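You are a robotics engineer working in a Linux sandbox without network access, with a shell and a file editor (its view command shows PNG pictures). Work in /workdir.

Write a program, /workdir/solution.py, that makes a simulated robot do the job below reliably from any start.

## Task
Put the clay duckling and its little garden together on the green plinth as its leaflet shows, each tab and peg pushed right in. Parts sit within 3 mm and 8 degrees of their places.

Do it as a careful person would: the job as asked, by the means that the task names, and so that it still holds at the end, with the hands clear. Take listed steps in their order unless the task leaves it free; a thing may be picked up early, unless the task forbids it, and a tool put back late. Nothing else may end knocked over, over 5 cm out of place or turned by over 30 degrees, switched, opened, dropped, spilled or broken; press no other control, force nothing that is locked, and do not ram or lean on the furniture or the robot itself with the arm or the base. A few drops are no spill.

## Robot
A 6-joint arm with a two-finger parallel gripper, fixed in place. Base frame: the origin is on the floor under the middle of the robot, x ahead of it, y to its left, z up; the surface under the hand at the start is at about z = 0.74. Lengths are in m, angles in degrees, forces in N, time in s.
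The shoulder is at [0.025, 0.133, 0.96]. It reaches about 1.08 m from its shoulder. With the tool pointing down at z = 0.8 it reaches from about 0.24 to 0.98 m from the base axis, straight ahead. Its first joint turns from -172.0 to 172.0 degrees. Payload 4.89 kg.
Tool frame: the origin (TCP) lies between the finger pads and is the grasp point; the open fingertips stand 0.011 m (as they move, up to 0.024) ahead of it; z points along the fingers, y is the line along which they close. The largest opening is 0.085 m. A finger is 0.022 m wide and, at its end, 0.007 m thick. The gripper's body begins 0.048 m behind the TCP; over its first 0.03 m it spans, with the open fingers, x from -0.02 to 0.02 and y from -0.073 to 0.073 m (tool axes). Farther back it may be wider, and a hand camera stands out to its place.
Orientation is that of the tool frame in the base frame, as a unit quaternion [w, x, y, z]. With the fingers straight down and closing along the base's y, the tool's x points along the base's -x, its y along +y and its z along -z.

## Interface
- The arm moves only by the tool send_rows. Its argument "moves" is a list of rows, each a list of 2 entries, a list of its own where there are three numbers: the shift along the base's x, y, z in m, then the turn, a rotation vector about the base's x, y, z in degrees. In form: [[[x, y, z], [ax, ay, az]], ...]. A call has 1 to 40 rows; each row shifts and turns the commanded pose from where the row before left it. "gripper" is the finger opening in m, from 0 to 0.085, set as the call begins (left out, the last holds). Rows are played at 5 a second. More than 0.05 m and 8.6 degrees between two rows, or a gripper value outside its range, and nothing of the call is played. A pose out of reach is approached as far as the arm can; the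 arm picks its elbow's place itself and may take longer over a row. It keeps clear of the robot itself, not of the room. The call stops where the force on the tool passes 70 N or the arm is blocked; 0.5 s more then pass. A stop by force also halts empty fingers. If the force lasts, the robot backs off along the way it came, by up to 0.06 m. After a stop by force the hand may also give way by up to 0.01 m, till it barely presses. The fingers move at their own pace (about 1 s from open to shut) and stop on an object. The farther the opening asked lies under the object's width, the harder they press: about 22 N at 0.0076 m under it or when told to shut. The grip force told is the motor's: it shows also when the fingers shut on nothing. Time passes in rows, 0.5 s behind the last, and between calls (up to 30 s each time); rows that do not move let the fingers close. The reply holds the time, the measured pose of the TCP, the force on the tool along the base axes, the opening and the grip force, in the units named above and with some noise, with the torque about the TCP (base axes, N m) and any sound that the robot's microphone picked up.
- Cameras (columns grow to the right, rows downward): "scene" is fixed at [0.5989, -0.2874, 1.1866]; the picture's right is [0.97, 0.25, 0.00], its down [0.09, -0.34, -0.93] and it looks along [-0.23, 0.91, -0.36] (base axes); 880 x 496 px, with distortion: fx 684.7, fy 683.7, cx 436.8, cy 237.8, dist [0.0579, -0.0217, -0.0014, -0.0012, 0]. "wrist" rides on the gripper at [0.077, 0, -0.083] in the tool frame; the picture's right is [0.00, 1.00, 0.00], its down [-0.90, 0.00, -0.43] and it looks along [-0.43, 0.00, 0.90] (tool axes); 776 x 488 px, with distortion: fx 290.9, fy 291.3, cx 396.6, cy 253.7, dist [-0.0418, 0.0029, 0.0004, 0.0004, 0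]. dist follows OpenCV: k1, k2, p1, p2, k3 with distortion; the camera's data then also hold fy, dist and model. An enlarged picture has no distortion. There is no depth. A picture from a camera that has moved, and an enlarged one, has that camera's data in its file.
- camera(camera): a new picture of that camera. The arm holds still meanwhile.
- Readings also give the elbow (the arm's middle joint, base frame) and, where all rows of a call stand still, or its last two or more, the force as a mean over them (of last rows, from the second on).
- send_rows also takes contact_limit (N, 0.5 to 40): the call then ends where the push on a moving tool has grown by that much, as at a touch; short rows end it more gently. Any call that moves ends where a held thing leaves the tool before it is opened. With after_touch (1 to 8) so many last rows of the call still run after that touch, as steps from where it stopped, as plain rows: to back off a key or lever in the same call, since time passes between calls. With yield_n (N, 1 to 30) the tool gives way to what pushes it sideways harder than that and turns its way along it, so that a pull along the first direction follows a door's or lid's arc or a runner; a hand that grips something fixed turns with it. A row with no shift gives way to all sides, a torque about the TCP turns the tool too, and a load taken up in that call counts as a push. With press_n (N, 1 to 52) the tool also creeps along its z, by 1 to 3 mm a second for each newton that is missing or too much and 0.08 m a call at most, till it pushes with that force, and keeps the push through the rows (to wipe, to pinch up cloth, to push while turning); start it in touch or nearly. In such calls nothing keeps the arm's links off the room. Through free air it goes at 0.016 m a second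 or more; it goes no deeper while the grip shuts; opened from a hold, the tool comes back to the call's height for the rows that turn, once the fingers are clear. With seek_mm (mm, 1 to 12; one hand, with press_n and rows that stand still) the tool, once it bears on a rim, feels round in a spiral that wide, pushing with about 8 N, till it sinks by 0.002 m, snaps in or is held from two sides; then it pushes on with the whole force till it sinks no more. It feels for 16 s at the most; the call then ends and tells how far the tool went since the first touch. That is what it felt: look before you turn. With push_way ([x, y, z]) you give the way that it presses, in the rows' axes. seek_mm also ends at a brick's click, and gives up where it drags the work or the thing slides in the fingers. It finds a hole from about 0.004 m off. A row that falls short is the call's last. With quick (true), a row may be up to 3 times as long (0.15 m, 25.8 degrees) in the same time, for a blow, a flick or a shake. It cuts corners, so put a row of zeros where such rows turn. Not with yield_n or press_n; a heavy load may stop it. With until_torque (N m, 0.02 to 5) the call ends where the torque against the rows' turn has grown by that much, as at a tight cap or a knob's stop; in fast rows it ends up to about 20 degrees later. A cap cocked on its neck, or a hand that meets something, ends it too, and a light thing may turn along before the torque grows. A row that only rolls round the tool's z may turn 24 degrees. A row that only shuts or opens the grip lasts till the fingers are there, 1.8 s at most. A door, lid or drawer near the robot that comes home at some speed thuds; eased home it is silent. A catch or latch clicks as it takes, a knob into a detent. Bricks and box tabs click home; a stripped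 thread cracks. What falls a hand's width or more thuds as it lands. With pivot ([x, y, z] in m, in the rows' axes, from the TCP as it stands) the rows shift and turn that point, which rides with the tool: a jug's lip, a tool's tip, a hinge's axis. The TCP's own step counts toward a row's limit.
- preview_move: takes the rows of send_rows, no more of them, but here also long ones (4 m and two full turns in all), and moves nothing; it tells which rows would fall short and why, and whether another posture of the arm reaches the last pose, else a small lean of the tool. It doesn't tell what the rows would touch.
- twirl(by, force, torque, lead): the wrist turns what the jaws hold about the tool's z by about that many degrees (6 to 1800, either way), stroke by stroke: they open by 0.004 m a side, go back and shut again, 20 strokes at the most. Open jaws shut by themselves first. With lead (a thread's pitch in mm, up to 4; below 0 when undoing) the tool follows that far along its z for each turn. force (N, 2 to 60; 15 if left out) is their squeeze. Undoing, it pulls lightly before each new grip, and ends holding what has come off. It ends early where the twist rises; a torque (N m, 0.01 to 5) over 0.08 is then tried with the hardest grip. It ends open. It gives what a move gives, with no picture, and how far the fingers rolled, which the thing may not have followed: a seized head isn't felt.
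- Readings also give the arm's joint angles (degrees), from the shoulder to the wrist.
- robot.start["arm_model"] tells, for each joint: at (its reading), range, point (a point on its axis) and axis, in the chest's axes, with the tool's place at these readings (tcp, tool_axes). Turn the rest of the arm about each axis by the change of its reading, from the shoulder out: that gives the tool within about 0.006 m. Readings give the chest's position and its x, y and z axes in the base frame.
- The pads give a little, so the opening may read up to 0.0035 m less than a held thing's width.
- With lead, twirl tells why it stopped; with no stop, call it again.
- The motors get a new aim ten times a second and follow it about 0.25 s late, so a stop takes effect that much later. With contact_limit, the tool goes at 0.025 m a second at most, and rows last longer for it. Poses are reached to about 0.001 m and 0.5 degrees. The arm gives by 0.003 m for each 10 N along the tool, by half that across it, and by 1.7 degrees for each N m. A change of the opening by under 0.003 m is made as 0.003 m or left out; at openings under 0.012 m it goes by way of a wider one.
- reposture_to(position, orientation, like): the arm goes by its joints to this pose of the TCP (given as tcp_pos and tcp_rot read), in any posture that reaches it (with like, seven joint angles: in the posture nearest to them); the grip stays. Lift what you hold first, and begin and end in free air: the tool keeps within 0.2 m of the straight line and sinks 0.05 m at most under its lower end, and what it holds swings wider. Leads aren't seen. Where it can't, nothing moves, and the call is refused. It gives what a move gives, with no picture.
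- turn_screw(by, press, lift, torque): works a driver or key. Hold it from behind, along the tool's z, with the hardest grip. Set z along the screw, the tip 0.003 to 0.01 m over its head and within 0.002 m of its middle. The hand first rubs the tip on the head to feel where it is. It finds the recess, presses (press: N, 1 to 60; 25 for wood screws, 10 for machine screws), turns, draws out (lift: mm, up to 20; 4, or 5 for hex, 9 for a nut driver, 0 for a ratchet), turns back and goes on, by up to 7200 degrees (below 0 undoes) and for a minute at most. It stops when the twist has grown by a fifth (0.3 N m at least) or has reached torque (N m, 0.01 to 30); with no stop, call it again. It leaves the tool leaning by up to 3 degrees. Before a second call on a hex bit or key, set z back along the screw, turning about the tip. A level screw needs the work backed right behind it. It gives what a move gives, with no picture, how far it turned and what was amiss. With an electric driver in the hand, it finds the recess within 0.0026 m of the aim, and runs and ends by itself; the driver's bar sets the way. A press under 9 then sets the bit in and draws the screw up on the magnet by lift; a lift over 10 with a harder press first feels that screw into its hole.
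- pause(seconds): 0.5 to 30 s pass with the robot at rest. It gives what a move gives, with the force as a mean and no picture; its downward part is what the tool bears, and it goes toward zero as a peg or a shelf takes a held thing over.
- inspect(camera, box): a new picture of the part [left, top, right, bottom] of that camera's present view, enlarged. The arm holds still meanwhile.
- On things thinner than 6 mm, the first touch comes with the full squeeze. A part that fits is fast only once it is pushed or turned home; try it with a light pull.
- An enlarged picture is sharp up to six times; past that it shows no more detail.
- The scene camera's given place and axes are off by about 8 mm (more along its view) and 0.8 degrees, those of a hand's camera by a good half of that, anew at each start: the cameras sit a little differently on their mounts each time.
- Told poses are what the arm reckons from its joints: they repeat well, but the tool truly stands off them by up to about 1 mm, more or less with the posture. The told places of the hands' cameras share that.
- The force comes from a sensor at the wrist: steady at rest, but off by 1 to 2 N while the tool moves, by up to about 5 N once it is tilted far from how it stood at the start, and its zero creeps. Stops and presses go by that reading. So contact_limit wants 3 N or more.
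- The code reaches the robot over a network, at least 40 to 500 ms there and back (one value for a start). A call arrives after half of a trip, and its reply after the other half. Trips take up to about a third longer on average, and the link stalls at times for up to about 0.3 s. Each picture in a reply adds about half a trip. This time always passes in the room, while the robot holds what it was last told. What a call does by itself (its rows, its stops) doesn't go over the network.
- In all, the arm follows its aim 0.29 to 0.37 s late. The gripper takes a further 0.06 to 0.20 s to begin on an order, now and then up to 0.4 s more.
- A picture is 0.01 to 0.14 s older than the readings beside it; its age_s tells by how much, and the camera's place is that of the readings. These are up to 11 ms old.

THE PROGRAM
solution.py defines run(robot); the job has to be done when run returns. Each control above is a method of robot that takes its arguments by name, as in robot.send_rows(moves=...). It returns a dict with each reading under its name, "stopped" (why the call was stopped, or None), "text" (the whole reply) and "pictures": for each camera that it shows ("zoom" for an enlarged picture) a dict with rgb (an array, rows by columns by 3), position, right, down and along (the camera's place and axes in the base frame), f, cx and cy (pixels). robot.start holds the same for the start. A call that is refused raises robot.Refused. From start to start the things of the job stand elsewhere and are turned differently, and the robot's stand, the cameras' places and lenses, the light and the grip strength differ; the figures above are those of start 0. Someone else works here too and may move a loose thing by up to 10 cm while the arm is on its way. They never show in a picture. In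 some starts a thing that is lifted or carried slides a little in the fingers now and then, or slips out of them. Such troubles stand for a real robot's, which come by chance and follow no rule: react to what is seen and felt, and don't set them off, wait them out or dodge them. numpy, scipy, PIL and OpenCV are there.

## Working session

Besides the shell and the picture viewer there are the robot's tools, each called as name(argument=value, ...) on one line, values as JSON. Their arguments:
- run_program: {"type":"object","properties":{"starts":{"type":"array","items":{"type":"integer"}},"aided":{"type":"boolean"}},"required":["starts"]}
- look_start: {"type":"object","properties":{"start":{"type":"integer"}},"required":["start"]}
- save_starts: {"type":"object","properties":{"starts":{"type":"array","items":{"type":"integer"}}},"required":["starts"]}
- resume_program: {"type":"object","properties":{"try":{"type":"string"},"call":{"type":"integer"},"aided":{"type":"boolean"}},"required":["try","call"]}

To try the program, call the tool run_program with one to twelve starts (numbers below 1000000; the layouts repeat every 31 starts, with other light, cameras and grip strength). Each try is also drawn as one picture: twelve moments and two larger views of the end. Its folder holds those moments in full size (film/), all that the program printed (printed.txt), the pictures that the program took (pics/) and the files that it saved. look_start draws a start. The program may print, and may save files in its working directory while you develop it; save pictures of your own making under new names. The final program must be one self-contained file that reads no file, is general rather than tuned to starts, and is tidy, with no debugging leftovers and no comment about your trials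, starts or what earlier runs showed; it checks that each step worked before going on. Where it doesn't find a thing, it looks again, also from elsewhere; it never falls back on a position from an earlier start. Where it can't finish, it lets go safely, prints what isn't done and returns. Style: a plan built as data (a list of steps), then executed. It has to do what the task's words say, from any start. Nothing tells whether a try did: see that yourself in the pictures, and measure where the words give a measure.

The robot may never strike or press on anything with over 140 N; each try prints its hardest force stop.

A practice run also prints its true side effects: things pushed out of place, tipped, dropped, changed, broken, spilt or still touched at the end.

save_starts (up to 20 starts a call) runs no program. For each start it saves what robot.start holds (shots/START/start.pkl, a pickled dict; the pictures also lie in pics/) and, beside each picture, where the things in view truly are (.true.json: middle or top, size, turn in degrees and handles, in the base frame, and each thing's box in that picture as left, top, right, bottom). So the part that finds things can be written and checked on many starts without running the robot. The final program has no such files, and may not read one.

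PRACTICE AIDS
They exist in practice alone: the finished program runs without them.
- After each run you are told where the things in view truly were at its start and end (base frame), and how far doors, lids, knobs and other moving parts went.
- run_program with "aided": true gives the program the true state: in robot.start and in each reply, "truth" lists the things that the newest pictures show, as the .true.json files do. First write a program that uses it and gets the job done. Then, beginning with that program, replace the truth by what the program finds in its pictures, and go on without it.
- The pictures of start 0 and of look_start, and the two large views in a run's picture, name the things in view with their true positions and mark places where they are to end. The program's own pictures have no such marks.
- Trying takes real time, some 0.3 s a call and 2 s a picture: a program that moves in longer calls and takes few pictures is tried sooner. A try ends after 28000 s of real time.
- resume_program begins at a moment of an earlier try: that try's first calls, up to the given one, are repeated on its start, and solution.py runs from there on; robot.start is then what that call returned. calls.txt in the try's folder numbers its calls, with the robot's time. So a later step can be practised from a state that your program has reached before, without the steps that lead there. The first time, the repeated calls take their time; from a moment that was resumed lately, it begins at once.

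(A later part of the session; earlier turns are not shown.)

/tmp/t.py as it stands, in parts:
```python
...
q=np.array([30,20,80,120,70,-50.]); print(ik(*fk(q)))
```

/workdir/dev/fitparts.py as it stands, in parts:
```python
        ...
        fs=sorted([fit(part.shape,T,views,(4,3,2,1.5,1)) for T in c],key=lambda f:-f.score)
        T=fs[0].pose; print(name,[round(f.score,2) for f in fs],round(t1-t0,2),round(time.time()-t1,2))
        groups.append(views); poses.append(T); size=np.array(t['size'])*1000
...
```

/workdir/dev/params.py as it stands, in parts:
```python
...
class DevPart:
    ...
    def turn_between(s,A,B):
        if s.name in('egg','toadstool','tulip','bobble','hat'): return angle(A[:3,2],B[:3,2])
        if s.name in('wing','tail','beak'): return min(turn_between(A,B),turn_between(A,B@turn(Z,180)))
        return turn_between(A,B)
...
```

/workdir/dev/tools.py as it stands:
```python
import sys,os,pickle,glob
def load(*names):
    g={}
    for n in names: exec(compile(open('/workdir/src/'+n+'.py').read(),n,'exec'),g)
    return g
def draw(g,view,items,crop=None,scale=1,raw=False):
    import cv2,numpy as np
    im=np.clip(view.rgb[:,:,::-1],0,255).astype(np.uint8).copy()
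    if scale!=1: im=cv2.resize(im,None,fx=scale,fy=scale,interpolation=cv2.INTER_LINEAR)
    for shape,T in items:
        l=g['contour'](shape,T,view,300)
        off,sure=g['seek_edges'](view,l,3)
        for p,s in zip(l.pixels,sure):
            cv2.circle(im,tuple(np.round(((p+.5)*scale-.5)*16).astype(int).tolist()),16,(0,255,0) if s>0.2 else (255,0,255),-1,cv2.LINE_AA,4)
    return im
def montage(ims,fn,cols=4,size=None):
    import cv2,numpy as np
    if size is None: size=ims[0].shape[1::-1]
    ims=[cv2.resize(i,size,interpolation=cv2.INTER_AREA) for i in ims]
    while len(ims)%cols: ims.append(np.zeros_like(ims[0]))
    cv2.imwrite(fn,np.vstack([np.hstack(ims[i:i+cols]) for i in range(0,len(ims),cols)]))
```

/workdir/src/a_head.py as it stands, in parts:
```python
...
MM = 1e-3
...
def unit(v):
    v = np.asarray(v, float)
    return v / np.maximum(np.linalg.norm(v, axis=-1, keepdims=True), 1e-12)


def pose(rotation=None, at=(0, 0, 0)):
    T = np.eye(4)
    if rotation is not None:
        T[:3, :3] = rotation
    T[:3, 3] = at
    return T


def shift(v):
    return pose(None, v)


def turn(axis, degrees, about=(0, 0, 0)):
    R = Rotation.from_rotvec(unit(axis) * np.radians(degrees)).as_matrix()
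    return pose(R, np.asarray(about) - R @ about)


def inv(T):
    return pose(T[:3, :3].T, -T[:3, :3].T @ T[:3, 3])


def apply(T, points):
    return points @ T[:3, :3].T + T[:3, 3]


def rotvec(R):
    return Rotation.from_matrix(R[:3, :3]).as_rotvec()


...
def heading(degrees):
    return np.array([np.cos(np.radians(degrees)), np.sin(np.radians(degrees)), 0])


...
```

View /tmp/a.png

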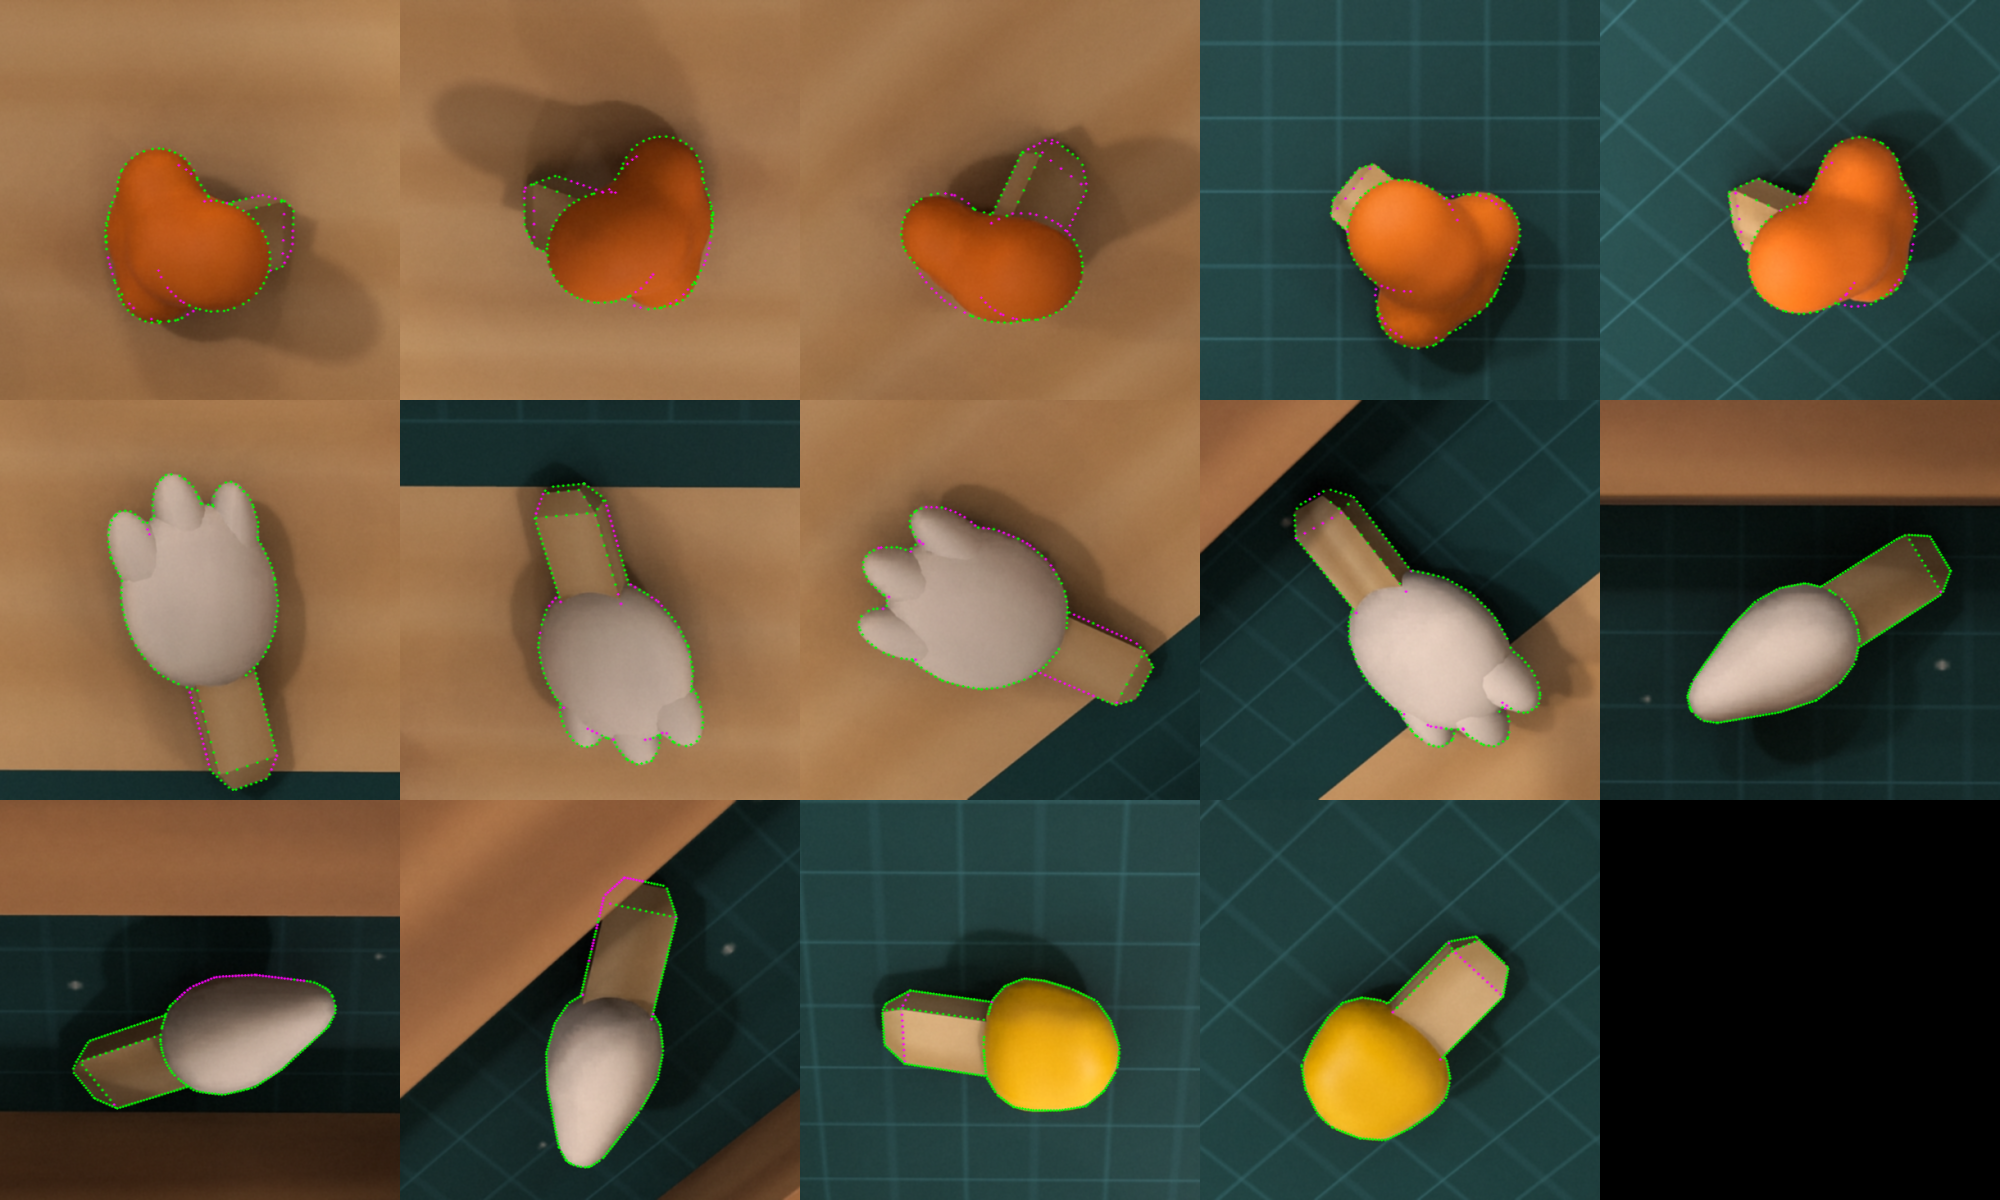

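```bash
cd /workdir; sed -i 's/\[round(f.score,2) for f in fs\]/np.array([f.score for f in fs])/' dev/fitparts.py; time OMP_NUM_THREADS=1 python3 dev/fitparts.py egg toadstool tulip bobble body head collar hat
```

```text
egg [0.73] 0.04 0.03
egg med 0.036 [12.3, 2.6, 2.7, 1.3, 6.0, 9.6, 15.8, 11.0, 23.3, 9.1, 32.1, 4.9, 38.0, 2.1, 40.0] [21.92 21.92 40.  ]
   mid [436.02 768.12 760.16] tilt 0.2 yaw x -97.2 z -120.4 low 740.2 up in part [-0.  0.  1.]
toadstool [0.78] 0.02 0.02
toadstool med 0.025 [11.7, 2.6, 3.0, 1.3, 6.2, 7.1, 15.2, 5.8, 12.2, 31.0, 13.6, 34.4, 10.7, 41.1, 7.0, 43.8, 2.0, 45.0] [27.17 27.17 45.  ]
   mid [495.87 693.17 762.76] tilt 1.2 yaw x 61.0 z 50.7 low 740.2 up in part [-0.02  0.    1.  ]
tulip [0.7  0.64 0.47 0.44 0.37 0.35 0.33 0.28 0.24 0.24] 0.29 0.08
tulip med 0.038 [11.5, 2.4, 3.4, 1.0, 5.7, 6.1, 13.4, 3.2, 16.7, 2.7, 2.9, 36.8, 7.6, 40.3, 9.0, 46.7, 8.4, 52.5, 6.3, 56.0] [17.94 17.94 56.  ]
   mid [455.53 853.75 760.33] tilt 85.8 yaw x -140.4 z 113.0 low 752.8 up in part [0.97 0.24 0.07]
bobble [0.91] 0.03 0.03
bobble med 0.016 [7.0, 2.6, 3.1, 1.3, 15.5, 8.6, 8.5] [17.06 17.05 24.01]
   mid [569.31 629.1  751.53] tilt 2.9 yaw x -150.0 z -46.1 low 739.5 up in part [ 0.01 -0.05  1.  ]
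body [0.34 0.33 0.32 0.29 0.29 0.29 0.28 0.28 0.27 0.26] 0.07 0.61
body med 0.041 [26.8, 23.0, 45.9, 10.6, 6.6, 34.4, 20.0, 39.2, 19.8, 9.7, 3.9, -5.8, 9.4, 9.9] [53.64 53.64 45.94]
   mid [363.88 426.21 763.32] tilt 0.3 yaw x -87.7 z -162.7 low 740.3 up in part [-0.    0.01  1.  ]
head [0.57 0.56 0.51 0.51 0.48 0.39 0.36 0.36 0.32 0.29] 0.06 0.61
head med 0.05 [21.3, 17.1, 36.1, 10.7, 6.6, 0.5, 18.2, 9.5, 3.5, 29.3, 25.8, 2.3] [42.51 42.51 36.08]
   mid [529.52 469.83 758.12] tilt 0.7 yaw x 77.7 z 98.7 low 739.9 up in part [-0.01 -0.    1.  ]
collar [0.63 0.63 0.42 0.42 0.4  0.4  0.37 0.34 0.31 0.28] 0.03 0.24
collar med 0.017 [19.0, 19.0, 5.4, 17.3, 7.8, 10.7, 6.6, -21.0, 2.8, 3.4, 3.1, 3.5, 6.6, -19.9, 7.5, 3.9, 5.0] [38.05 43.12  9.94]
   mid [687.74 459.71 744.78] tilt 0.6 yaw x 59.3 z -158.2 low 739.9 up in part [ 0.01 -0.01  1.  ]
hat [0.82] 0.06 0.04
hat med 0.021 [21.1, 22.0, 1.8, 21.2, 3.8, 15.0, 8.3, 14.5, 14.0, 19.0, 13.3, 20.4, 9.0, 23.0, 2.8] [43.95 43.95 22.96]
   mid [591.79 344.2  751.35] tilt 0.2 yaw x 48.8 z -158.2 low 739.8 up in part [ 0. -0.  1.]
real	0m12.810s
user	0m12.345s
sys	0m0.230s
```

View /tmp/a.png

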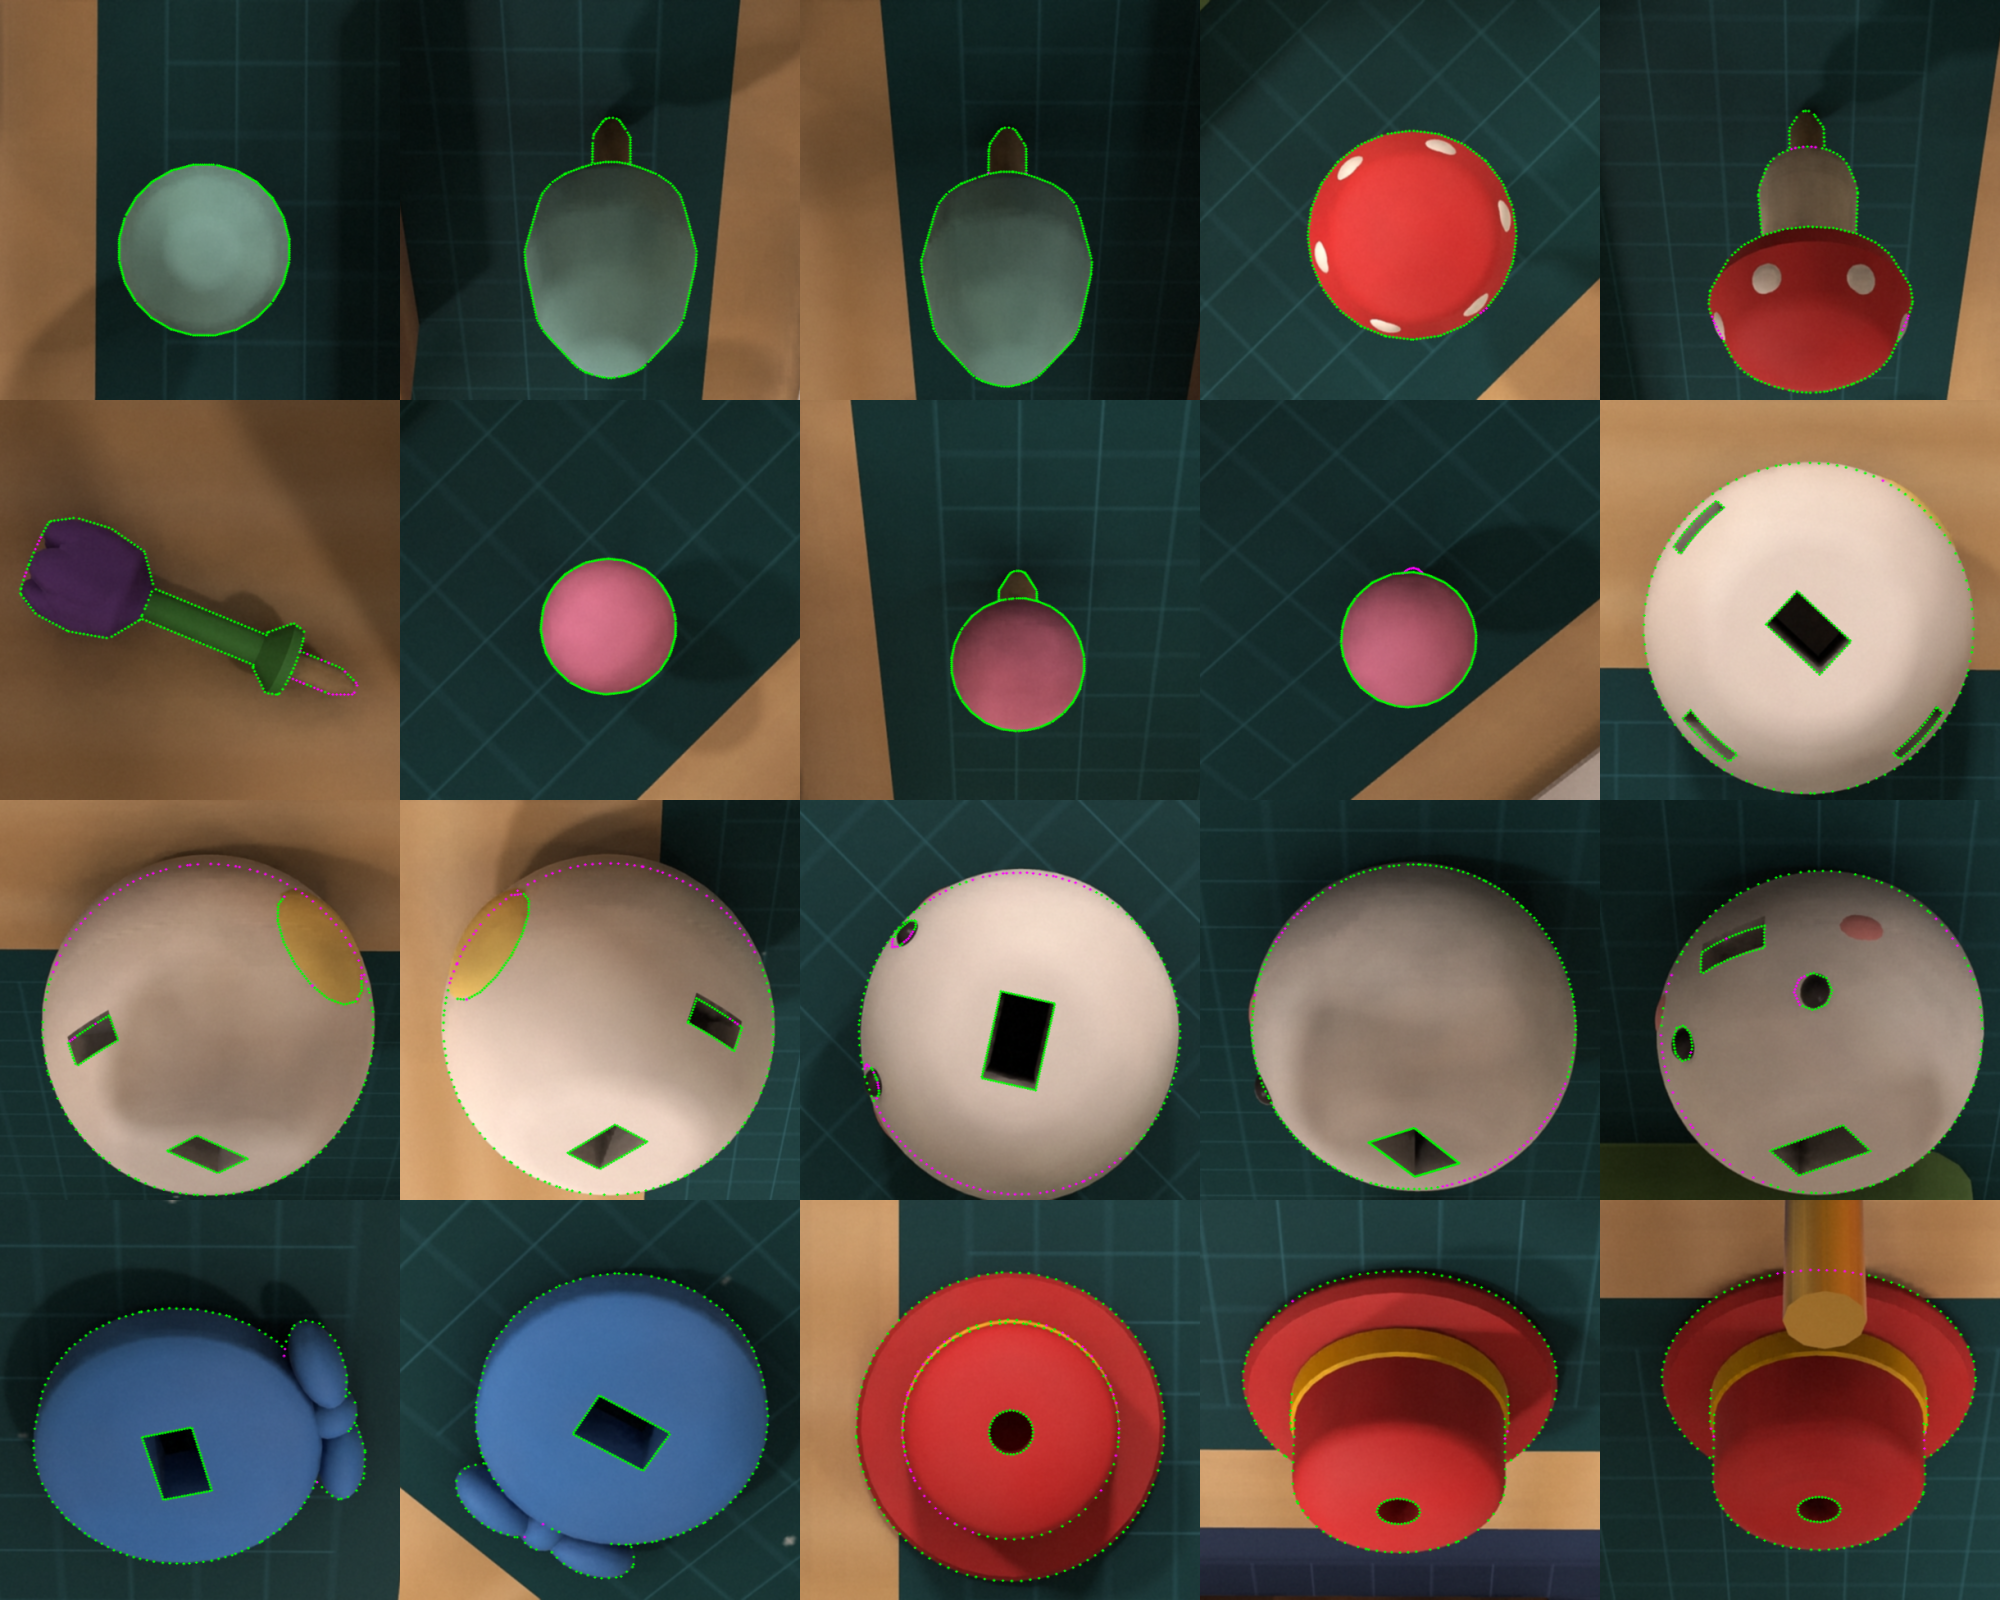

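```bash
cd /workdir
cat > src/f_kin.py <<'E'


# ---------------------------------------------------------------- the arm's reach

SHOULDER = np.array([0.06, 0, 0.96])
UPPER_ARM, FOREARM, SIDE_STEP, WRIST_STEP, HAND = 0.425, 0.392, 0.134, 0.1, 0.242
JOINT_RANGE = np.array([[-167, 167], [-92, 109], [10, 158], [-62, 268], [18, 162], [-171, 171]])
LENS = pose(np.array([[0, -0.9025, -0.4308], [1, 0, 0], [0, -0.4308, 0.9025]]), [0.077, 0, -0.083])


def joints_for(T):
    """The six joint angles (degrees) for tool poses, elbow up; not a number where out of reach."""
    R = T[..., :3, :3]
    w = T[..., :3, 3] - HAND * R[..., 2] - SHOULDER
    radius = np.maximum(np.hypot(w[..., 0], w[..., 1]), 0.2)
    pan = np.arctan2(w[..., 1], w[..., 0]) - np.arcsin(SIDE_STEP / radius)
    out = np.stack([np.cos(pan), np.sin(pan), 0 * pan], -1)
    pitch = np.arctan2(-(R[..., 2] * out).sum(-1), -R[..., 2, 2])
    swing = np.arccos(np.clip((R[..., 2] * np.cross(Z, out)).sum(-1), -1, 1))
    step = out * np.cos(pitch)[..., None] - Z * np.sin(pitch)[..., None]
    roll = np.arctan2((R[..., 1] * step).sum(-1), -(R[..., 0] * step).sum(-1))
    w = w - WRIST_STEP * step
    far, high = (w * out).sum(-1), w[..., 2]
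    bend = (far ** 2 + high ** 2 - UPPER_ARM ** 2 - FOREARM ** 2) / (2 * UPPER_ARM * FOREARM)
    elbow = np.arccos(np.where(abs(bend) < 1, bend, np.nan))
    lift = np.arctan2(far, high) - np.arctan2(FOREARM * np.sin(elbow), UPPER_ARM + FOREARM * bend)
    return np.degrees(np.stack([pan, lift, elbow, lift + elbow - pitch, swing, roll], -1))


def spare_range(q):
    """The least distance of any joint from the end of its range (degrees); negative if past it."""
    return np.nan_to_num(np.minimum(q - JOINT_RANGE[:, 0], JOINT_RANGE[:, 1] - q).min(-1), nan=-99)


def posture(q):
    """The tool's pose for the joint angles, and the arm as a chain of points from the elbow out."""
    pan, lift, elbow, wrist, swing, roll = np.radians(q)
    out = heading(q[0])
    side, pitch = np.cross(Z, out), lift + elbow - wrist
    step = out * np.cos(pitch) - Z * np.sin(pitch)
    z = side * np.cos(swing) - np.sin(swing) * (out * np.sin(pitch) + Z * np.cos(pitch))
    x = -step * np.cos(roll) - np.cross(z, step) * np.sin(roll)
    chain = np.cumsum([SHOULDER + UPPER_ARM * (out * np.sin(lift) + Z * np.cos(lift)),
                       FOREARM * (out * np.sin(lift + elbow) + Z * np.cos(lift + elbow)),
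                       SIDE_STEP * side, WRIST_STEP * step], axis=0)
    return pose(np.c_[x, np.cross(z, x), z], chain[-1] + HAND * z), chain


def fingertip(opening):
    """How far the fingertips stand ahead of the tool's origin."""
    return np.sqrt(0.0575 ** 2 - (opening / 2 - 0.0057) ** 2) - 0.033
E
cat > dev/exp_base.py <<'E'
import pickle,time,os,subprocess
def real(): return float(subprocess.check_output(['date','+%s.%N']))
class Arm:
    def __init__(s,robot): s.r=robot; s.note(robot.start)
    def note(s,l):
        s.l=l; w,x,y,z=l['tcp_rot']; s.T=pose(Rotation.from_quat([x,y,z,w]).as_matrix(),l['tcp_pos']); return l
    def rows(s,path,rest=0,**k):
        rows=[[list((b-a)[:3,3]),list(np.degrees(rotvec(b[:3,:3]@a[:3,:3].T)))] for a,b in zip([s.T]+path,path)]+[[[0,0,0],[0,0,0]]]*rest
        while rows:
            l=s.note(s.r.send_rows(moves=rows[:40],**k)); rows=rows[40:]
            if l['stopped']: break
        return l
    def line(s,T,step=.03,tag='',**k):
        A=s.T; d=(T-A)[:3,3]; rv=rotvec(T[:3,:3]@A[:3,:3].T)
        n=max(1,int(np.ceil(max(np.linalg.norm(d)/step,np.degrees(np.linalg.norm(rv))/8))))
        l=s.rows([pose(Rotation.from_rotvec(rv*t).as_matrix()@A[:3,:3],A[:3,3]+d*t) for t in np.arange(1,n+1)/n],**k); s.say('line '+tag,T); return l
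    def swing(s,T,**k):
        q0,q1=joints_for(s.T),joints_for(T); assert spare_range(q1)>-3,q1
        for n in range(1,300):
            P=[s.T]+[posture(q0+(q1-q0)*t)[0] for t in np.arange(1,n)/n]+[T]
            if all(np.linalg.norm((a-b)[:3,3])<.045 and turn_between(a,b)<8.3 for a,b in zip(P,P[1:])): break
        l=s.rows(P[1:],**k); s.say('swing',T); return l
    def say(s,tag,T=None):
        l=s.l; T=s.T if T is None else T
        print(tag,'t',l['t'],'z',l['tcp_pos'][2],'err',((s.T-T)[:3,3]*1e3).round(1),np.degrees(rotvec(s.T[:3,:3]@T[:3,:3].T)).round(2),'F',l['force'],'M',l['wrist_torque'],'open',l['opening'],l['finger_force'],l['stopped'],{k:v for k,v in l.items() if k not in STD})
    def grip(s,w): s.note(s.r.send_rows(moves=[[[0,0,0],[0,0,0]]],gripper=w)); s.say('grip')
STD={'stopped','text','t','tcp_pos','tcp_rot','force','wrist_torque','opening','finger_force','joint angles','elbow',"joints allow a turn about the tool's z of",'chest position','chest axes','truth','pictures'}
def zoom(robot,cam,camT,point,half):
    p=robot.start['pictures'][cam] if cam in robot.start['pictures'] else dict(f={'wrist':290.9,'scene':684.7}[cam],cx={'wrist':396.6,'scene':436.8}[cam],cy={'wrist':253.7,'scene':237.8}[cam])
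    l=apply(inv(camT),point); u=l[:2]/l[2]*p['f']+[p['cx'],p['cy']]; h=half/l[2]*p['f']
    return robot.inspect(camera=cam,box=[u[0]-h,u[1]-h,u[0]+h,u[1]+h])['pictures']['zoom']
def tool(at,z,y):
    z=unit(z); y=unit(y-z*(z@y)); return pose(np.c_[np.cross(y,z),y,z],at)
SCENE0=pose(np.array([[0.9682,0.2503,0],[0.0889,-0.3439,-0.9348],[-0.234,0.905,-0.3552]]).T,[0.5989,-0.2874,1.1866])
E
cat src/a_head.py src/f_kin.py dev/exp_base.py > solution.py; cat >> solution.py <<'E'
def run(robot):
    a=Arm(robot); out=[]; t0=real()
    right=SCENE0[:3,0]; al=np.cross(Z,right)
    at=np.array([0.50,0.13,0.98])
    def shot(tag,half=.13,up=.06):
        out.append(dict(tag=tag,pic=zoom(robot,'scene',SCENE0,a.T[:3,3]+up*Z,half),T=a.T,opening=a.l['opening']))
    a.swing(tool(at,-Z,right))
    for k in range(4): a.grip(0.085)
    for w in (.085,.05,.025,0):
        a.grip(w); shot('front',.1,.05)
        out.append(dict(tag='wrist',pic=robot.inspect(camera='wrist',box=[0,0,776,488])['pictures']['zoom'],T=a.T,opening=a.l['opening']))
    a.grip(.025); a.swing(tool(at,-Z,al)); shot('side',.1,.05)
    a.swing(tool(at-.1*Z,-Z,al)); shot('side2',.2,.15)
    print('real',real()-t0); t0=real()
    out.append(dict(tag='plinth',pic=zoom(robot,'scene',SCENE0,np.array([.46,.582,.79]),.09)))
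    # toadstool
    P=shift([.4608,.5816,.7402])@turn(Z,-44.16)
    c=np.array([.4962,.6935,.7745]); y=heading(135)
    G=tool(c+Z*(fingertip(.027)-.007),-Z,y)
    a.swing(shift(.15*Z)@G,gripper=.045); a.line(shift(.03*Z)@G); a.line(G,step=.01); a.line(G)
    a.grip(0.0); a.grip(0.0)
    a.line(shift(.04*Z)@G,step=.01)
    out.append(dict(tag='held',pic=zoom(robot,'wrist',a.T@LENS,apply(a.T,np.array([0,0,.03])),.035),T=a.T))
    out.append(dict(tag='held',pic=zoom(robot,'scene',SCENE0,apply(a.T,np.array([0,0,.03])),.04),T=a.T))
    hole=apply(P,np.array([-.056,-.030,.0216])); tip=np.array([.4957,.693,.7402])
    H=shift(hole-tip)@G
    a.line(shift(.14*Z)@G); a.line(shift(.12*Z)@H); a.line(shift(.006*Z)@H);a.line(shift(.004*Z)@H)
    out.append(dict(tag='hover',pic=zoom(robot,'wrist',a.T@LENS,hole+.015*Z,.035),T=a.T))
    out.append(dict(tag='hover',pic=zoom(robot,'scene',SCENE0,hole+.015*Z,.04),T=a.T))
    for d in np.arange(2,-19,-1.5):
        l=a.line(shift(d*MM*Z)@H,tag=str(d),rest=2)
        if abs(l['force'][2])>25: break
    a.line(shift(.001*Z)@a.T,rest=2);a.line(shift(.002*Z)@a.T,rest=2);a.line(shift(.002*Z)@a.T,rest=2)
    a.grip(.045); a.line(shift(.05*Z)@a.T)
    out.append(dict(tag='done',pic=zoom(robot,'scene',SCENE0,hole+.015*Z,.04),T=a.T))
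    print('real',real()-t0)
    pickle.dump(out,open('out.pkl','wb'))
E
```

```text
(no output)
```

run_program(starts=[0], aided=true)

```text
start 0: the program crashed; ended at 25 s after 22 calls; force stops 0; side effects: none; picture: runs/007_start0/film.png
truly, at the start (base frame, m): green plinth middle [0.46, 0.582, 0.802], turned -44.0 degrees; duckling foot middle [0.161, 0.567, 0.748], turned 44.0 degrees; duckling foot middle [0.363, 0.532, 0.748], turned -175.0 degrees; clay toadstool middle [0.495, 0.694, 0.762], turned -17.0 degrees; clay tulip middle [0.455, 0.853, 0.747], turned -157.0 degrees; egg ornament middle [0.435, 0.768, 0.76], turned -144.0 degrees; duckling body middle [0.363, 0.427, 0.763], turned -88.0 degrees; duckling wing middle [0.218, 0.555, 0.746], turned -28.0 degrees; duckling wing middle [0.376, 0.829, 0.746], turned 129.0 degrees; duckling tail middle [0.295, 0.747, 0.746], turned 77.0 degrees; bow collar middle [0.687, 0.46, 0.745], turned 59.0 degrees; duckling head middle [0.529, 0.471, 0.758], turned 77.0 degrees; duckling beak middle [0.587, 0.537, 0.745], turned 45.0 degrees; duckling hat middle [0.591, 0.345, 0.751], turned -173.0 degrees; hat bobble middle [0.569, 0.629, 0.752], turned -154.0 degrees; carousel bunny middle [0.623, 0.237, 0.786], turned -45.0 degrees
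truly, at the end (base frame, m): green plinth middle [0.46, 0.582, 0.802], turned -44.0 degrees; duckling foot middle [0.161, 0.567, 0.748], turned 44.0 degrees; duckling foot middle [0.363, 0.532, 0.748], turned -175.0 degrees; clay toadstool middle [0.495, 0.694, 0.762], turned -17.0 degrees; clay tulip middle [0.455, 0.853, 0.747], turned -157.0 degrees; egg ornament middle [0.435, 0.768, 0.76], turned -144.0 degrees; duckling body middle [0.363, 0.427, 0.763], turned -88.0 degrees; duckling wing middle [0.218, 0.555, 0.746], turned -28.0 degrees; duckling wing middle [0.376, 0.829, 0.746], turned 129.0 degrees; duckling tail middle [0.295, 0.747, 0.746], turned 77.0 degrees; bow collar middle [0.687, 0.46, 0.745], turned 59.0 degrees; duckling head middle [0.529, 0.471, 0.758], turned 77.0 degrees; duckling beak middle [0.587, 0.537, 0.745], turned 45.0 degrees; duckling hat middle [0.591, 0.345, 0.751], turned -173.0 degrees; hat bobble middle [0.569, 0.629, 0.752], turned -154.0 degrees; carousel bunny middle [0.623, 0.237, 0.786], turned -45.0 degrees
t 5.0 z 0.9803 err [0. 0. 0.] [0. 0. 0.] F [-0.6, 0.2, -0.4] M [-0.01, -0.11, 0.02] open 0.0853 0.1 None {'mean force': [-0.21, 0.25, -0.13]}
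grip t 6.1 z 0.9803 err [0. 0. 0.] [0. 0. 0.] F [-0.3, 0.2, -0.2] M [0.0, -0.06, 0.02] open 0.0853 0.0 None {'mean force': [-0.25, 0.24, -0.15]}
grip t 7.3 z 0.9803 err [0. 0. 0.] [0. 0. 0.] F [-0.2, 0.3, -0.1] M [-0.03, -0.04, 0.02] open 0.0853 0.1 None {'mean force': [-0.27, 0.22, -0.14]}
grip t 8.4 z 0.9803 err [0. 0. 0.] [0. 0. 0.] F [-0.2, 0.1, -0.2] M [0.0, -0.05, 0.01] open 0.0853 0.0 None {'mean force': [-0.26, 0.25, -0.22]}
grip t 11.1 z 0.9803 err [0. 0. 0.] [0. 0. 0.] F [-0.2, 0.1, -0.1] M [0.0, -0.04, 0.02] open 0.0505 0.1 None {'mean force': [-0.26, 0.23, -0.21]}
grip t 13.6 z 0.9803 err [0. 0. 0.] [0. 0. 0.] F [-0.4, 0.1, -0.4] M [0.01, -0.06, 0.02] open 0.0252 0.0 None {'mean force': [-0.27, 0.23, -0.21]}
grip t 16.3 z 0.9803 err [0. 0. 0.] [0. 0. 0.] F [-0.2, 0.2, -0.2] M [0.0, -0.04, 0.01] open 0.0 16.4 None {'mean force': [-0.27, 0.23, -0.24]}
grip t 19.0 z 0.9803 err [0. 0. 0.] [0. 0. 0.] F [-0.4, 0.3, -0.4] M [-0.02, -0.06, 0.01] open 0.0249 0.0 None {'mean force': [-0.29, 0.2, -0.24]}
swing t 22.1 z 0.9799 err [ 0.  -0.3 -0.1] [ 0.11  0.01 -0.13] F [-0.2, 0.3, 0.1] M [-0.03, -0.03, 0.0] open 0.0249 0.0 None {}
swing t 24.1 z 0.8801 err [-0.4  0.6  0.1] [ 0.1   0.13 -0.36] F [0.5, 0.0, 0.1] M [0.02, 0.06, 0.01] open 0.0249 0.0 None {}
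Traceback (most recent call last):
  File "solution.py", line 188, in run
    a.swing(tool(at-.1*Z,-Z,al)); shot('side2',.2,.15)
                                  ~~~~^^^^^^^^^^^^^^^^
  File "solution.py", line 181, in shot
    out.append(dict(tag=tag,pic=zoom(robot,'scene',SCENE0,a.T[:3,3]+up*Z,half),T=a.T,opening=a.l['opening']))
                                ~~~~^^^^^^^^^^^^^^^^^^^^^^^^^^^^^^^^^^^^^^^^^^
  File "solution.py", line 172, in zoom
    return robot.inspect(camera=cam,box=[u[0]-h,u[1]-h,u[0]+h,u[1]+h])['pictures']['zoom']
           ~~~~~~~~~~~~~^^^^^^^^^^^^^^^^^^^^^^^^^^^^^^^^^^^^^^^^^^^^^^
Refused: -71.18379602288258 is not a number from 0 to 496
```

```bash
cd /workdir; cut -c1-230 runs/007_start0/printed.txt
```

```text
swing t 2.8 z 0.9803 err [-0.3 -0.4  0.3] [0.14 0.18 0.05] F [-0.4, -0.2, -0.3] M [0.03, -0.05, 0.01] open 0.0853 0.1 None {}
grip t 3.9 z 0.9803 err [0. 0. 0.] [0. 0. 0.] F [-0.3, 0.2, -0.2] M [-0.01, -0.05, 0.02] open 0.0853 0.0 None {'mean force': [-0.22, 0.25, -0.1]}
grip t 5.0 z 0.9803 err [0. 0. 0.] [0. 0. 0.] F [-0.6, 0.2, -0.4] M [-0.01, -0.11, 0.02] open 0.0853 0.1 None {'mean force': [-0.21, 0.25, -0.13]}
grip t 6.1 z 0.9803 err [0. 0. 0.] [0. 0. 0.] F [-0.3, 0.2, -0.2] M [0.0, -0.06, 0.02] open 0.0853 0.0 None {'mean force': [-0.25, 0.24, -0.15]}
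grip t 7.3 z 0.9803 err [0. 0. 0.] [0. 0. 0.] F [-0.2, 0.3, -0.1] M [-0.03, -0.04, 0.02] open 0.0853 0.1 None {'mean force': [-0.27, 0.22, -0.14]}
grip t 8.4 z 0.9803 err [0. 0. 0.] [0. 0. 0.] F [-0.2, 0.1, -0.2] M [0.0, -0.05, 0.01] open 0.0853 0.0 None {'mean force': [-0.26, 0.25, -0.22]}
grip t 11.1 z 0.9803 err [0. 0. 0.] [0. 0. 0.] F [-0.2, 0.1, -0.1] M [0.0, -0.04, 0.02] open 0.0505 0.1 None {'mean force': [-0.26, 0.23, -0.21]}
grip t 13.6 z 0.9803 err [0. 0. 0.] [0. 0. 0.] F [-0.4, 0.1, -0.4] M [0.01, -0.06, 0.02] open 0.0252 0.0 None {'mean force': [-0.27, 0.23, -0.21]}
grip t 16.3 z 0.9803 err [0. 0. 0.] [0. 0. 0.] F [-0.2, 0.2, -0.2] M [0.0, -0.04, 0.01] open 0.0 16.4 None {'mean force': [-0.27, 0.23, -0.24]}
grip t 19.0 z 0.9803 err [0. 0. 0.] [0. 0. 0.] F [-0.4, 0.3, -0.4] M [-0.02, -0.06, 0.01] open 0.0249 0.0 None {'mean force': [-0.29, 0.2, -0.24]}
swing t 22.1 z 0.9799 err [ 0.  -0.3 -0.1] [ 0.11  0.01 -0.13] F [-0.2, 0.3, 0.1] M [-0.03, -0.03, 0.0] open 0.0249 0.0 None {}
swing t 24.1 z 0.8801 err [-0.4  0.6  0.1] [ 0.1   0.13 -0.36] F [0.5, 0.0, 0.1] M [0.02, 0.06, 0.01] open 0.0249 0.0 None {}
Traceback (most recent call last):
  File "solution.py", line 188, in run
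    a.swing(tool(at-.1*Z,-Z,al)); shot('side2',.2,.15)
                                  ~~~~^^^^^^^^^^^^^^^^
  File "solution.py", line 181, in shot
    out.append(dict(tag=tag,pic=zoom(robot,'scene',SCENE0,a.T[:3,3]+up*Z,half),T=a.T,opening=a.l['opening']))
                                ~~~~^^^^^^^^^^^^^^^^^^^^^^^^^^^^^^^^^^^^^^^^^^
  File "solution.py", line 172, in zoom
    return robot.inspect(camera=cam,box=[u[0]-h,u[1]-h,u[0]+h,u[1]+h])['pictures']['zoom']
           ~~~~~~~~~~~~~^^^^^^^^^^^^^^^^^^^^^^^^^^^^^^^^^^^^^^^^^^^^^^
Refused: -71.18379602288258 is not a number from 0 to 496
```

```bash
cd /workdir; python3 - <<'E'
for f in ('dev/exp_base.py','solution.py'):
    s=open(f).read()
    s=s.replace("box=[u[0]-h,u[1]-h,u[0]+h,u[1]+h])","box=np.clip([u[0]-h,u[1]-h,u[0]+h,u[1]+h],0,{'wrist':[776,488],'scene':[880,496]}[cam]*2).tolist())")
    s=s.replace("for k in range(4): a.grip(0.085)","")
    open(f,'w').write(s)
E
```

```text
(no output)
```

run_program(starts=[0], aided=true)

```text
start 0: the program ran to its end; ended at 71 s after 54 calls; force stops 0; side effects: none; picture: runs/008_start0/film.png
truly, at the start (base frame, m): green plinth middle [0.46, 0.582, 0.802], turned -44.0 degrees; duckling foot middle [0.161, 0.567, 0.748], turned 44.0 degrees; duckling foot middle [0.363, 0.532, 0.748], turned -175.0 degrees; clay toadstool middle [0.495, 0.694, 0.762], turned -17.0 degrees; clay tulip middle [0.455, 0.853, 0.747], turned -157.0 degrees; egg ornament middle [0.435, 0.768, 0.76], turned -144.0 degrees; duckling body middle [0.363, 0.427, 0.763], turned -88.0 degrees; duckling wing middle [0.218, 0.555, 0.746], turned -28.0 degrees; duckling wing middle [0.376, 0.829, 0.746], turned 129.0 degrees; duckling tail middle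 [0.295, 0.747, 0.746], turned 77.0 degrees; bow collar middle [0.687, 0.46, 0.745], turned 59.0 degrees; duckling head middle [0.529, 0.471, 0.758], turned 77.0 degrees; duckling beak middle [0.587, 0.537, 0.745], turned 45.0 degrees; duckling hat middle [0.591, 0.345, 0.751], turned -173.0 degrees; hat bobble middle [0.569, 0.629, 0.752], turned -154.0 degrees; carousel bunny middle [0.623, 0.237, 0.786], turned -45.0 degrees
truly, at the end (base frame, m): green plinth middle [0.46, 0.582, 0.802], turned -44.0 degrees; duckling foot middle [0.161, 0.567, 0.748], turned 44.0 degrees; duckling foot middle [0.363, 0.532, 0.748], turned -175.0 degrees; clay toadstool middle [0.399, 0.599, 0.773], turned -17.0 degrees; clay tulip middle [0.455, 0.853, 0.747], turned -157.0 degrees; egg ornament middle [0.435, 0.768, 0.76], turned -144.0 degrees; duckling body middle [0.363, 0.427, 0.763], turned -88.0 degrees; duckling wing middle [0.218, 0.555, 0.746], turned -28.0 degrees; duckling wing middle [0.376, 0.829, 0.746], turned 129.0 degrees; duckling tail middle [0.295, 0.747, 0.746], turned 77.0 degrees; bow collar middle [0.687, 0.46, 0.745], turned 59.0 degrees; duckling head middle [0.529, 0.471, 0.758], turned 77.0 degrees; duckling beak middle [0.587, 0.537, 0.745], turned 45.0 degrees; duckling hat middle [0.591, 0.345, 0.751], turned -173.0 degrees; hat bobble middle [0.569, 0.629, 0.752], turned -154.0 degrees; slotted drying block middle [0.263, 0.673, 0.75], turned -45.0 degrees
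2  0.18] F [-0.9, 0.6, 0.0] M [0.0, 0.04, 0.01] open 0.0264 22.2 None {'mean force': [-0.61, 0.47, -0.15]}
line -4.0 t 49.1 z 0.8098 err [-0.5  0.1  0.7] [0.11 0.04 0.18] F [-1.6, 3.0, 1.6] M [0.1, 0.09, 0.0] open 0.0264 21.9 None {'mean force': [-1.55, 2.91, 1.84]}
line -5.5 t 50.6 z 0.8075 err [-0.2  0.5 -0.1] [-0.04  0.11 -0.33] F [-3.1, 2.7, 1.7] M [0.16, 0.13, 0.0] open 0.0264 21.4 None {'mean force': [-3.17, 2.71, 1.82]}
line -7.0 t 52.0 z 0.8061 err [-0.3  0.2  0. ] [ 0.26 -0.02  0.28] F [-4.9, 5.1, 2.3] M [0.12, 0.1, 0.01] open 0.0264 21.7 None {'mean force': [-4.73, 4.58, 2.95]}
line -8.5 t 53.5 z 0.805 err [-0.2  0.1  0.4] [ 0.17  0.19 -0.18] F [-4.5, 4.7, 2.7] M [0.14, 0.11, 0.0] open 0.0264 21.7 None {'mean force': [-4.34, 4.63, 2.79]}
line -10.0 t 55.0 z 0.8032 err [-0.3  0.5  0.1] [-0.17 -0.19 -0.08] F [-5.2, 5.4, 2.3] M [0.15, 0.19, 0.0] open 0.0264 21.6 None {'mean force': [-5.1, 5.11, 2.67]}
line -11.5 t 56.5 z 0.8022 err [ 0.1 -0.2  0.6] [-0.15  0.06  0.03] F [-5.2, 5.2, 4.3] M [0.25, 0.16, -0.01] open 0.0264 21.2 None {'mean force': [-5.15, 5.27, 3.86]}
line -13.0 t 58.0 z 0.8022 err [ 0.3 -0.4  2.1] [0.17 0.19 0.03] F [-5.0, 2.5, 9.2] M [0.1, 0.17, 0.0] open 0.0264 21.8 None {'mean force': [-5.35, 2.56, 9.21]}
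line -14.5 t 59.5 z 0.8016 err [1.3 0.2 3. ] [-0.08 -0.41  0.03] F [-4.2, 0.0, 14.4] M [-0.02, 0.12, -0.01] open 0.0264 22.5 None {'mean force': [-4.88, -0.12, 14.73]}
line -16.0 t 61.0 z 0.7982 err [ 0.9 -0.7  1.1] [ 0.07 -0.47  0.03] F [-1.3, 0.4, 17.3] M [-0.04, 0.05, 0.02] open 0.0264 21.8 None {'mean force': [-1.39, 0.13, 17.5]}
line -17.5 t 62.5 z 0.7959 err [-0.   0.4  0.3] [-0.34  0.23  0.03] F [-2.8, -0.2, 17.6] M [-0.01, 0.06, 0.0] open 0.0264 22.2 None {'mean force': [-2.74, -0.14, 17.67]}
line  t 64.0 z 0.7959 err [ 0.  0. -1.] [0. 0. 0.] F [-1.7, 0.6, 14.3] M [0.0, 0.05, 0.0] open 0.0264 21.5 None {'mean force': [-1.8, 0.57, 14.48]}
line  t 65.5 z 0.7959 err [ 0.  0. -2.] [0. 0. 0.] F [-0.8, 1.6, 9.9] M [0.03, 0.06, -0.01] open 0.0264 21.7 None {'mean force': [-0.96, 1.58, 10.17]}
line  t 67.0 z 0.7959 err [ 0.  0. -2.] [-0.04  0.11 -0.  ] F [-0.2, 2.6, 5.8] M [0.07, 0.0, 0.0] open 0.0264 22.2 None {'mean force': [-0.15, 2.63, 5.9]}
grip t 68.9 z 0.7959 err [0. 0. 0.] [0. 0. 0.] F [0.2, 0.4, 0.2] M [-0.02, 0.01, 0.0] open 0.0452 0.1 None {'mean force': [0.04, 0.28, 0.09]}
line  t 70.2 z 0.8425 err [-1.1 -1.3 -3.4] [ 0.04 -0.11  0.  ] F [0.3, 0.0, -0.1] M [0.01, 0.05, 0.0] open 0.0452 0.0 None {}
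real 69.1491265296936
```

```bash
cd /workdir; cut -c1-200 runs/008_start0/printed.txt | head -22
```

```text
swing t 2.8 z 0.9803 err [-0.3 -0.4  0.3] [0.14 0.18 0.05] F [-0.4, -0.2, -0.3] M [0.03, -0.05, 0.01] open 0.0853 0.1 None {}
grip t 3.9 z 0.9803 err [0. 0. 0.] [0. 0. 0.] F [-0.3, 0.2, -0.2] M [-0.01, -0.05, 0.02] open 0.0853 0.0 None {'mean force': [-0.22, 0.25, -0.1]}
grip t 6.6 z 0.9803 err [0. 0. 0.] [0. 0. 0.] F [-0.3, 0.4, -0.1] M [-0.03, -0.05, 0.02] open 0.0505 0.0 None {'mean force': [-0.24, 0.23, -0.15]}
grip t 9.0 z 0.9803 err [0. 0. 0.] [0. 0. 0.] F [-0.3, 0.0, -0.2] M [0.01, -0.04, 0.01] open 0.0252 0.0 None {'mean force': [-0.26, 0.25, -0.21]}
grip t 11.7 z 0.9803 err [0. 0. 0.] [0. 0. 0.] F [-0.3, 0.4, -0.1] M [-0.03, -0.05, 0.02] open 0.0 16.6 None {'mean force': [-0.26, 0.24, -0.2]}
grip t 14.4 z 0.9803 err [0. 0. 0.] [0. 0. 0.] F [-0.2, 0.1, -0.3] M [0.01, -0.04, 0.02] open 0.0249 0.0 None {'mean force': [-0.29, 0.23, -0.2]}
swing t 17.5 z 0.9799 err [ 0.  -0.3 -0.1] [ 0.1   0.13 -0.13] F [0.0, 0.4, 0.2] M [-0.06, 0.02, 0.01] open 0.0249 0.1 None {}
swing t 19.6 z 0.88 err [-0.4  0.6  0. ] [ 0.1   0.13 -0.24] F [0.1, 0.1, 0.2] M [-0.02, 0.01, 0.01] open 0.0249 0.1 None {}
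real 26.723305225372314
swing t 24.6 z 0.9413 err [-1.1  0.3 -0.2] [-0.02 -0.26  0.18] F [0.1, 0.6, -0.2] M [-0.07, 0.02, 0.01] open 0.0447 0.1 None {}
line  t 26.4 z 0.8213 err [ 1.7 -0.5 -0.2] [ 0.04 -0.11  0.18] F [0.1, 0.0, 0.6] M [0.03, 0.01, 0.0] open 0.0447 0.0 None {}
line  t 27.9 z 0.7918 err [-0.3  0.2  0.3] [-0.11 -0.04 -0.33] F [0.1, 0.1, 0.1] M [-0.02, 0.0, 0.02] open 0.0447 0.1 None {}
line  t 29.0 z 0.7921 err [-0.1  0.   0.6] [0.47 0.07 0.18] F [0.1, 0.1, 0.0] M [-0.01, 0.0, 0.01] open 0.0447 0.1 None {}
grip t 30.5 z 0.7917 err [0. 0. 0.] [0. 0. 0.] F [0.0, 0.3, 1.7] M [-0.03, 0.0, 0.0] open 0.0264 21.5 None {'mean force': [-0.06, 0.23, 0.77]}
grip t 31.6 z 0.7917 err [0. 0. 0.] [0. 0. 0.] F [-0.1, 0.4, 1.8] M [-0.03, -0.03, 0.0] open 0.0264 21.6 None {'mean force': [0.08, 0.36, 1.74]}
line  t 33.2 z 0.8311 err [-0.6 -0.3 -0.4] [-0.18  0.42  0.18] F [-0.3, -0.3, -0.8] M [0.07, -0.05, 0.0] open 0.0264 22.2 None {}
line  t 35.9 z 0.9312 err [ 0.5  0.  -0.3] [ 0.    0.   -0.33] F [0.4, 0.0, -0.1] M [0.01, 0.07, 0.0] open 0.0264 21.9 None {}
line  t 37.8 z 0.9336 err [ 0.2 -0.3  0.5] [-0.19 -0.45  0.18] F [0.1, 0.6, 0.2] M [-0.09, 0.01, -0.01] open 0.0264 21.7 None {}
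line  t 39.5 z 0.8188 err [ 0.1  0.3 -0.3] [ 0.3  -0.12  0.18] F [-0.1, -0.2, 0.2] M [0.03, -0.04, 0.01] open 0.0264 21.8 None {}
line  t 40.6 z 0.8178 err [-0.   0.1  0.7] [ 0.08  0.41 -0.33] F [0.5, -0.4, 0.3] M [0.08, 0.06, 0.02] open 0.0264 21.5 None {}
line 2.0 t 43.1 z 0.815 err [-0.2  0.1 -0.1] [-0.27 -0.24  0.18] F [0.1, 0.1, 0.3] M [0.0, 0.01, 0.02] open 0.0264 21.6 None {'mean force': [0.33, 0.08, 0.26]}
line 0.5 t 44.5 z 0.8139 err [-0.   0.   0.3] [ 0.26 -0.02  0.18] F [0.0, 0.3, 0.2] M [-0.02, -0.02, 0.02] open 0.0264 21.5 None {'mean force': [0.08, 0.28, 0.21]}
```

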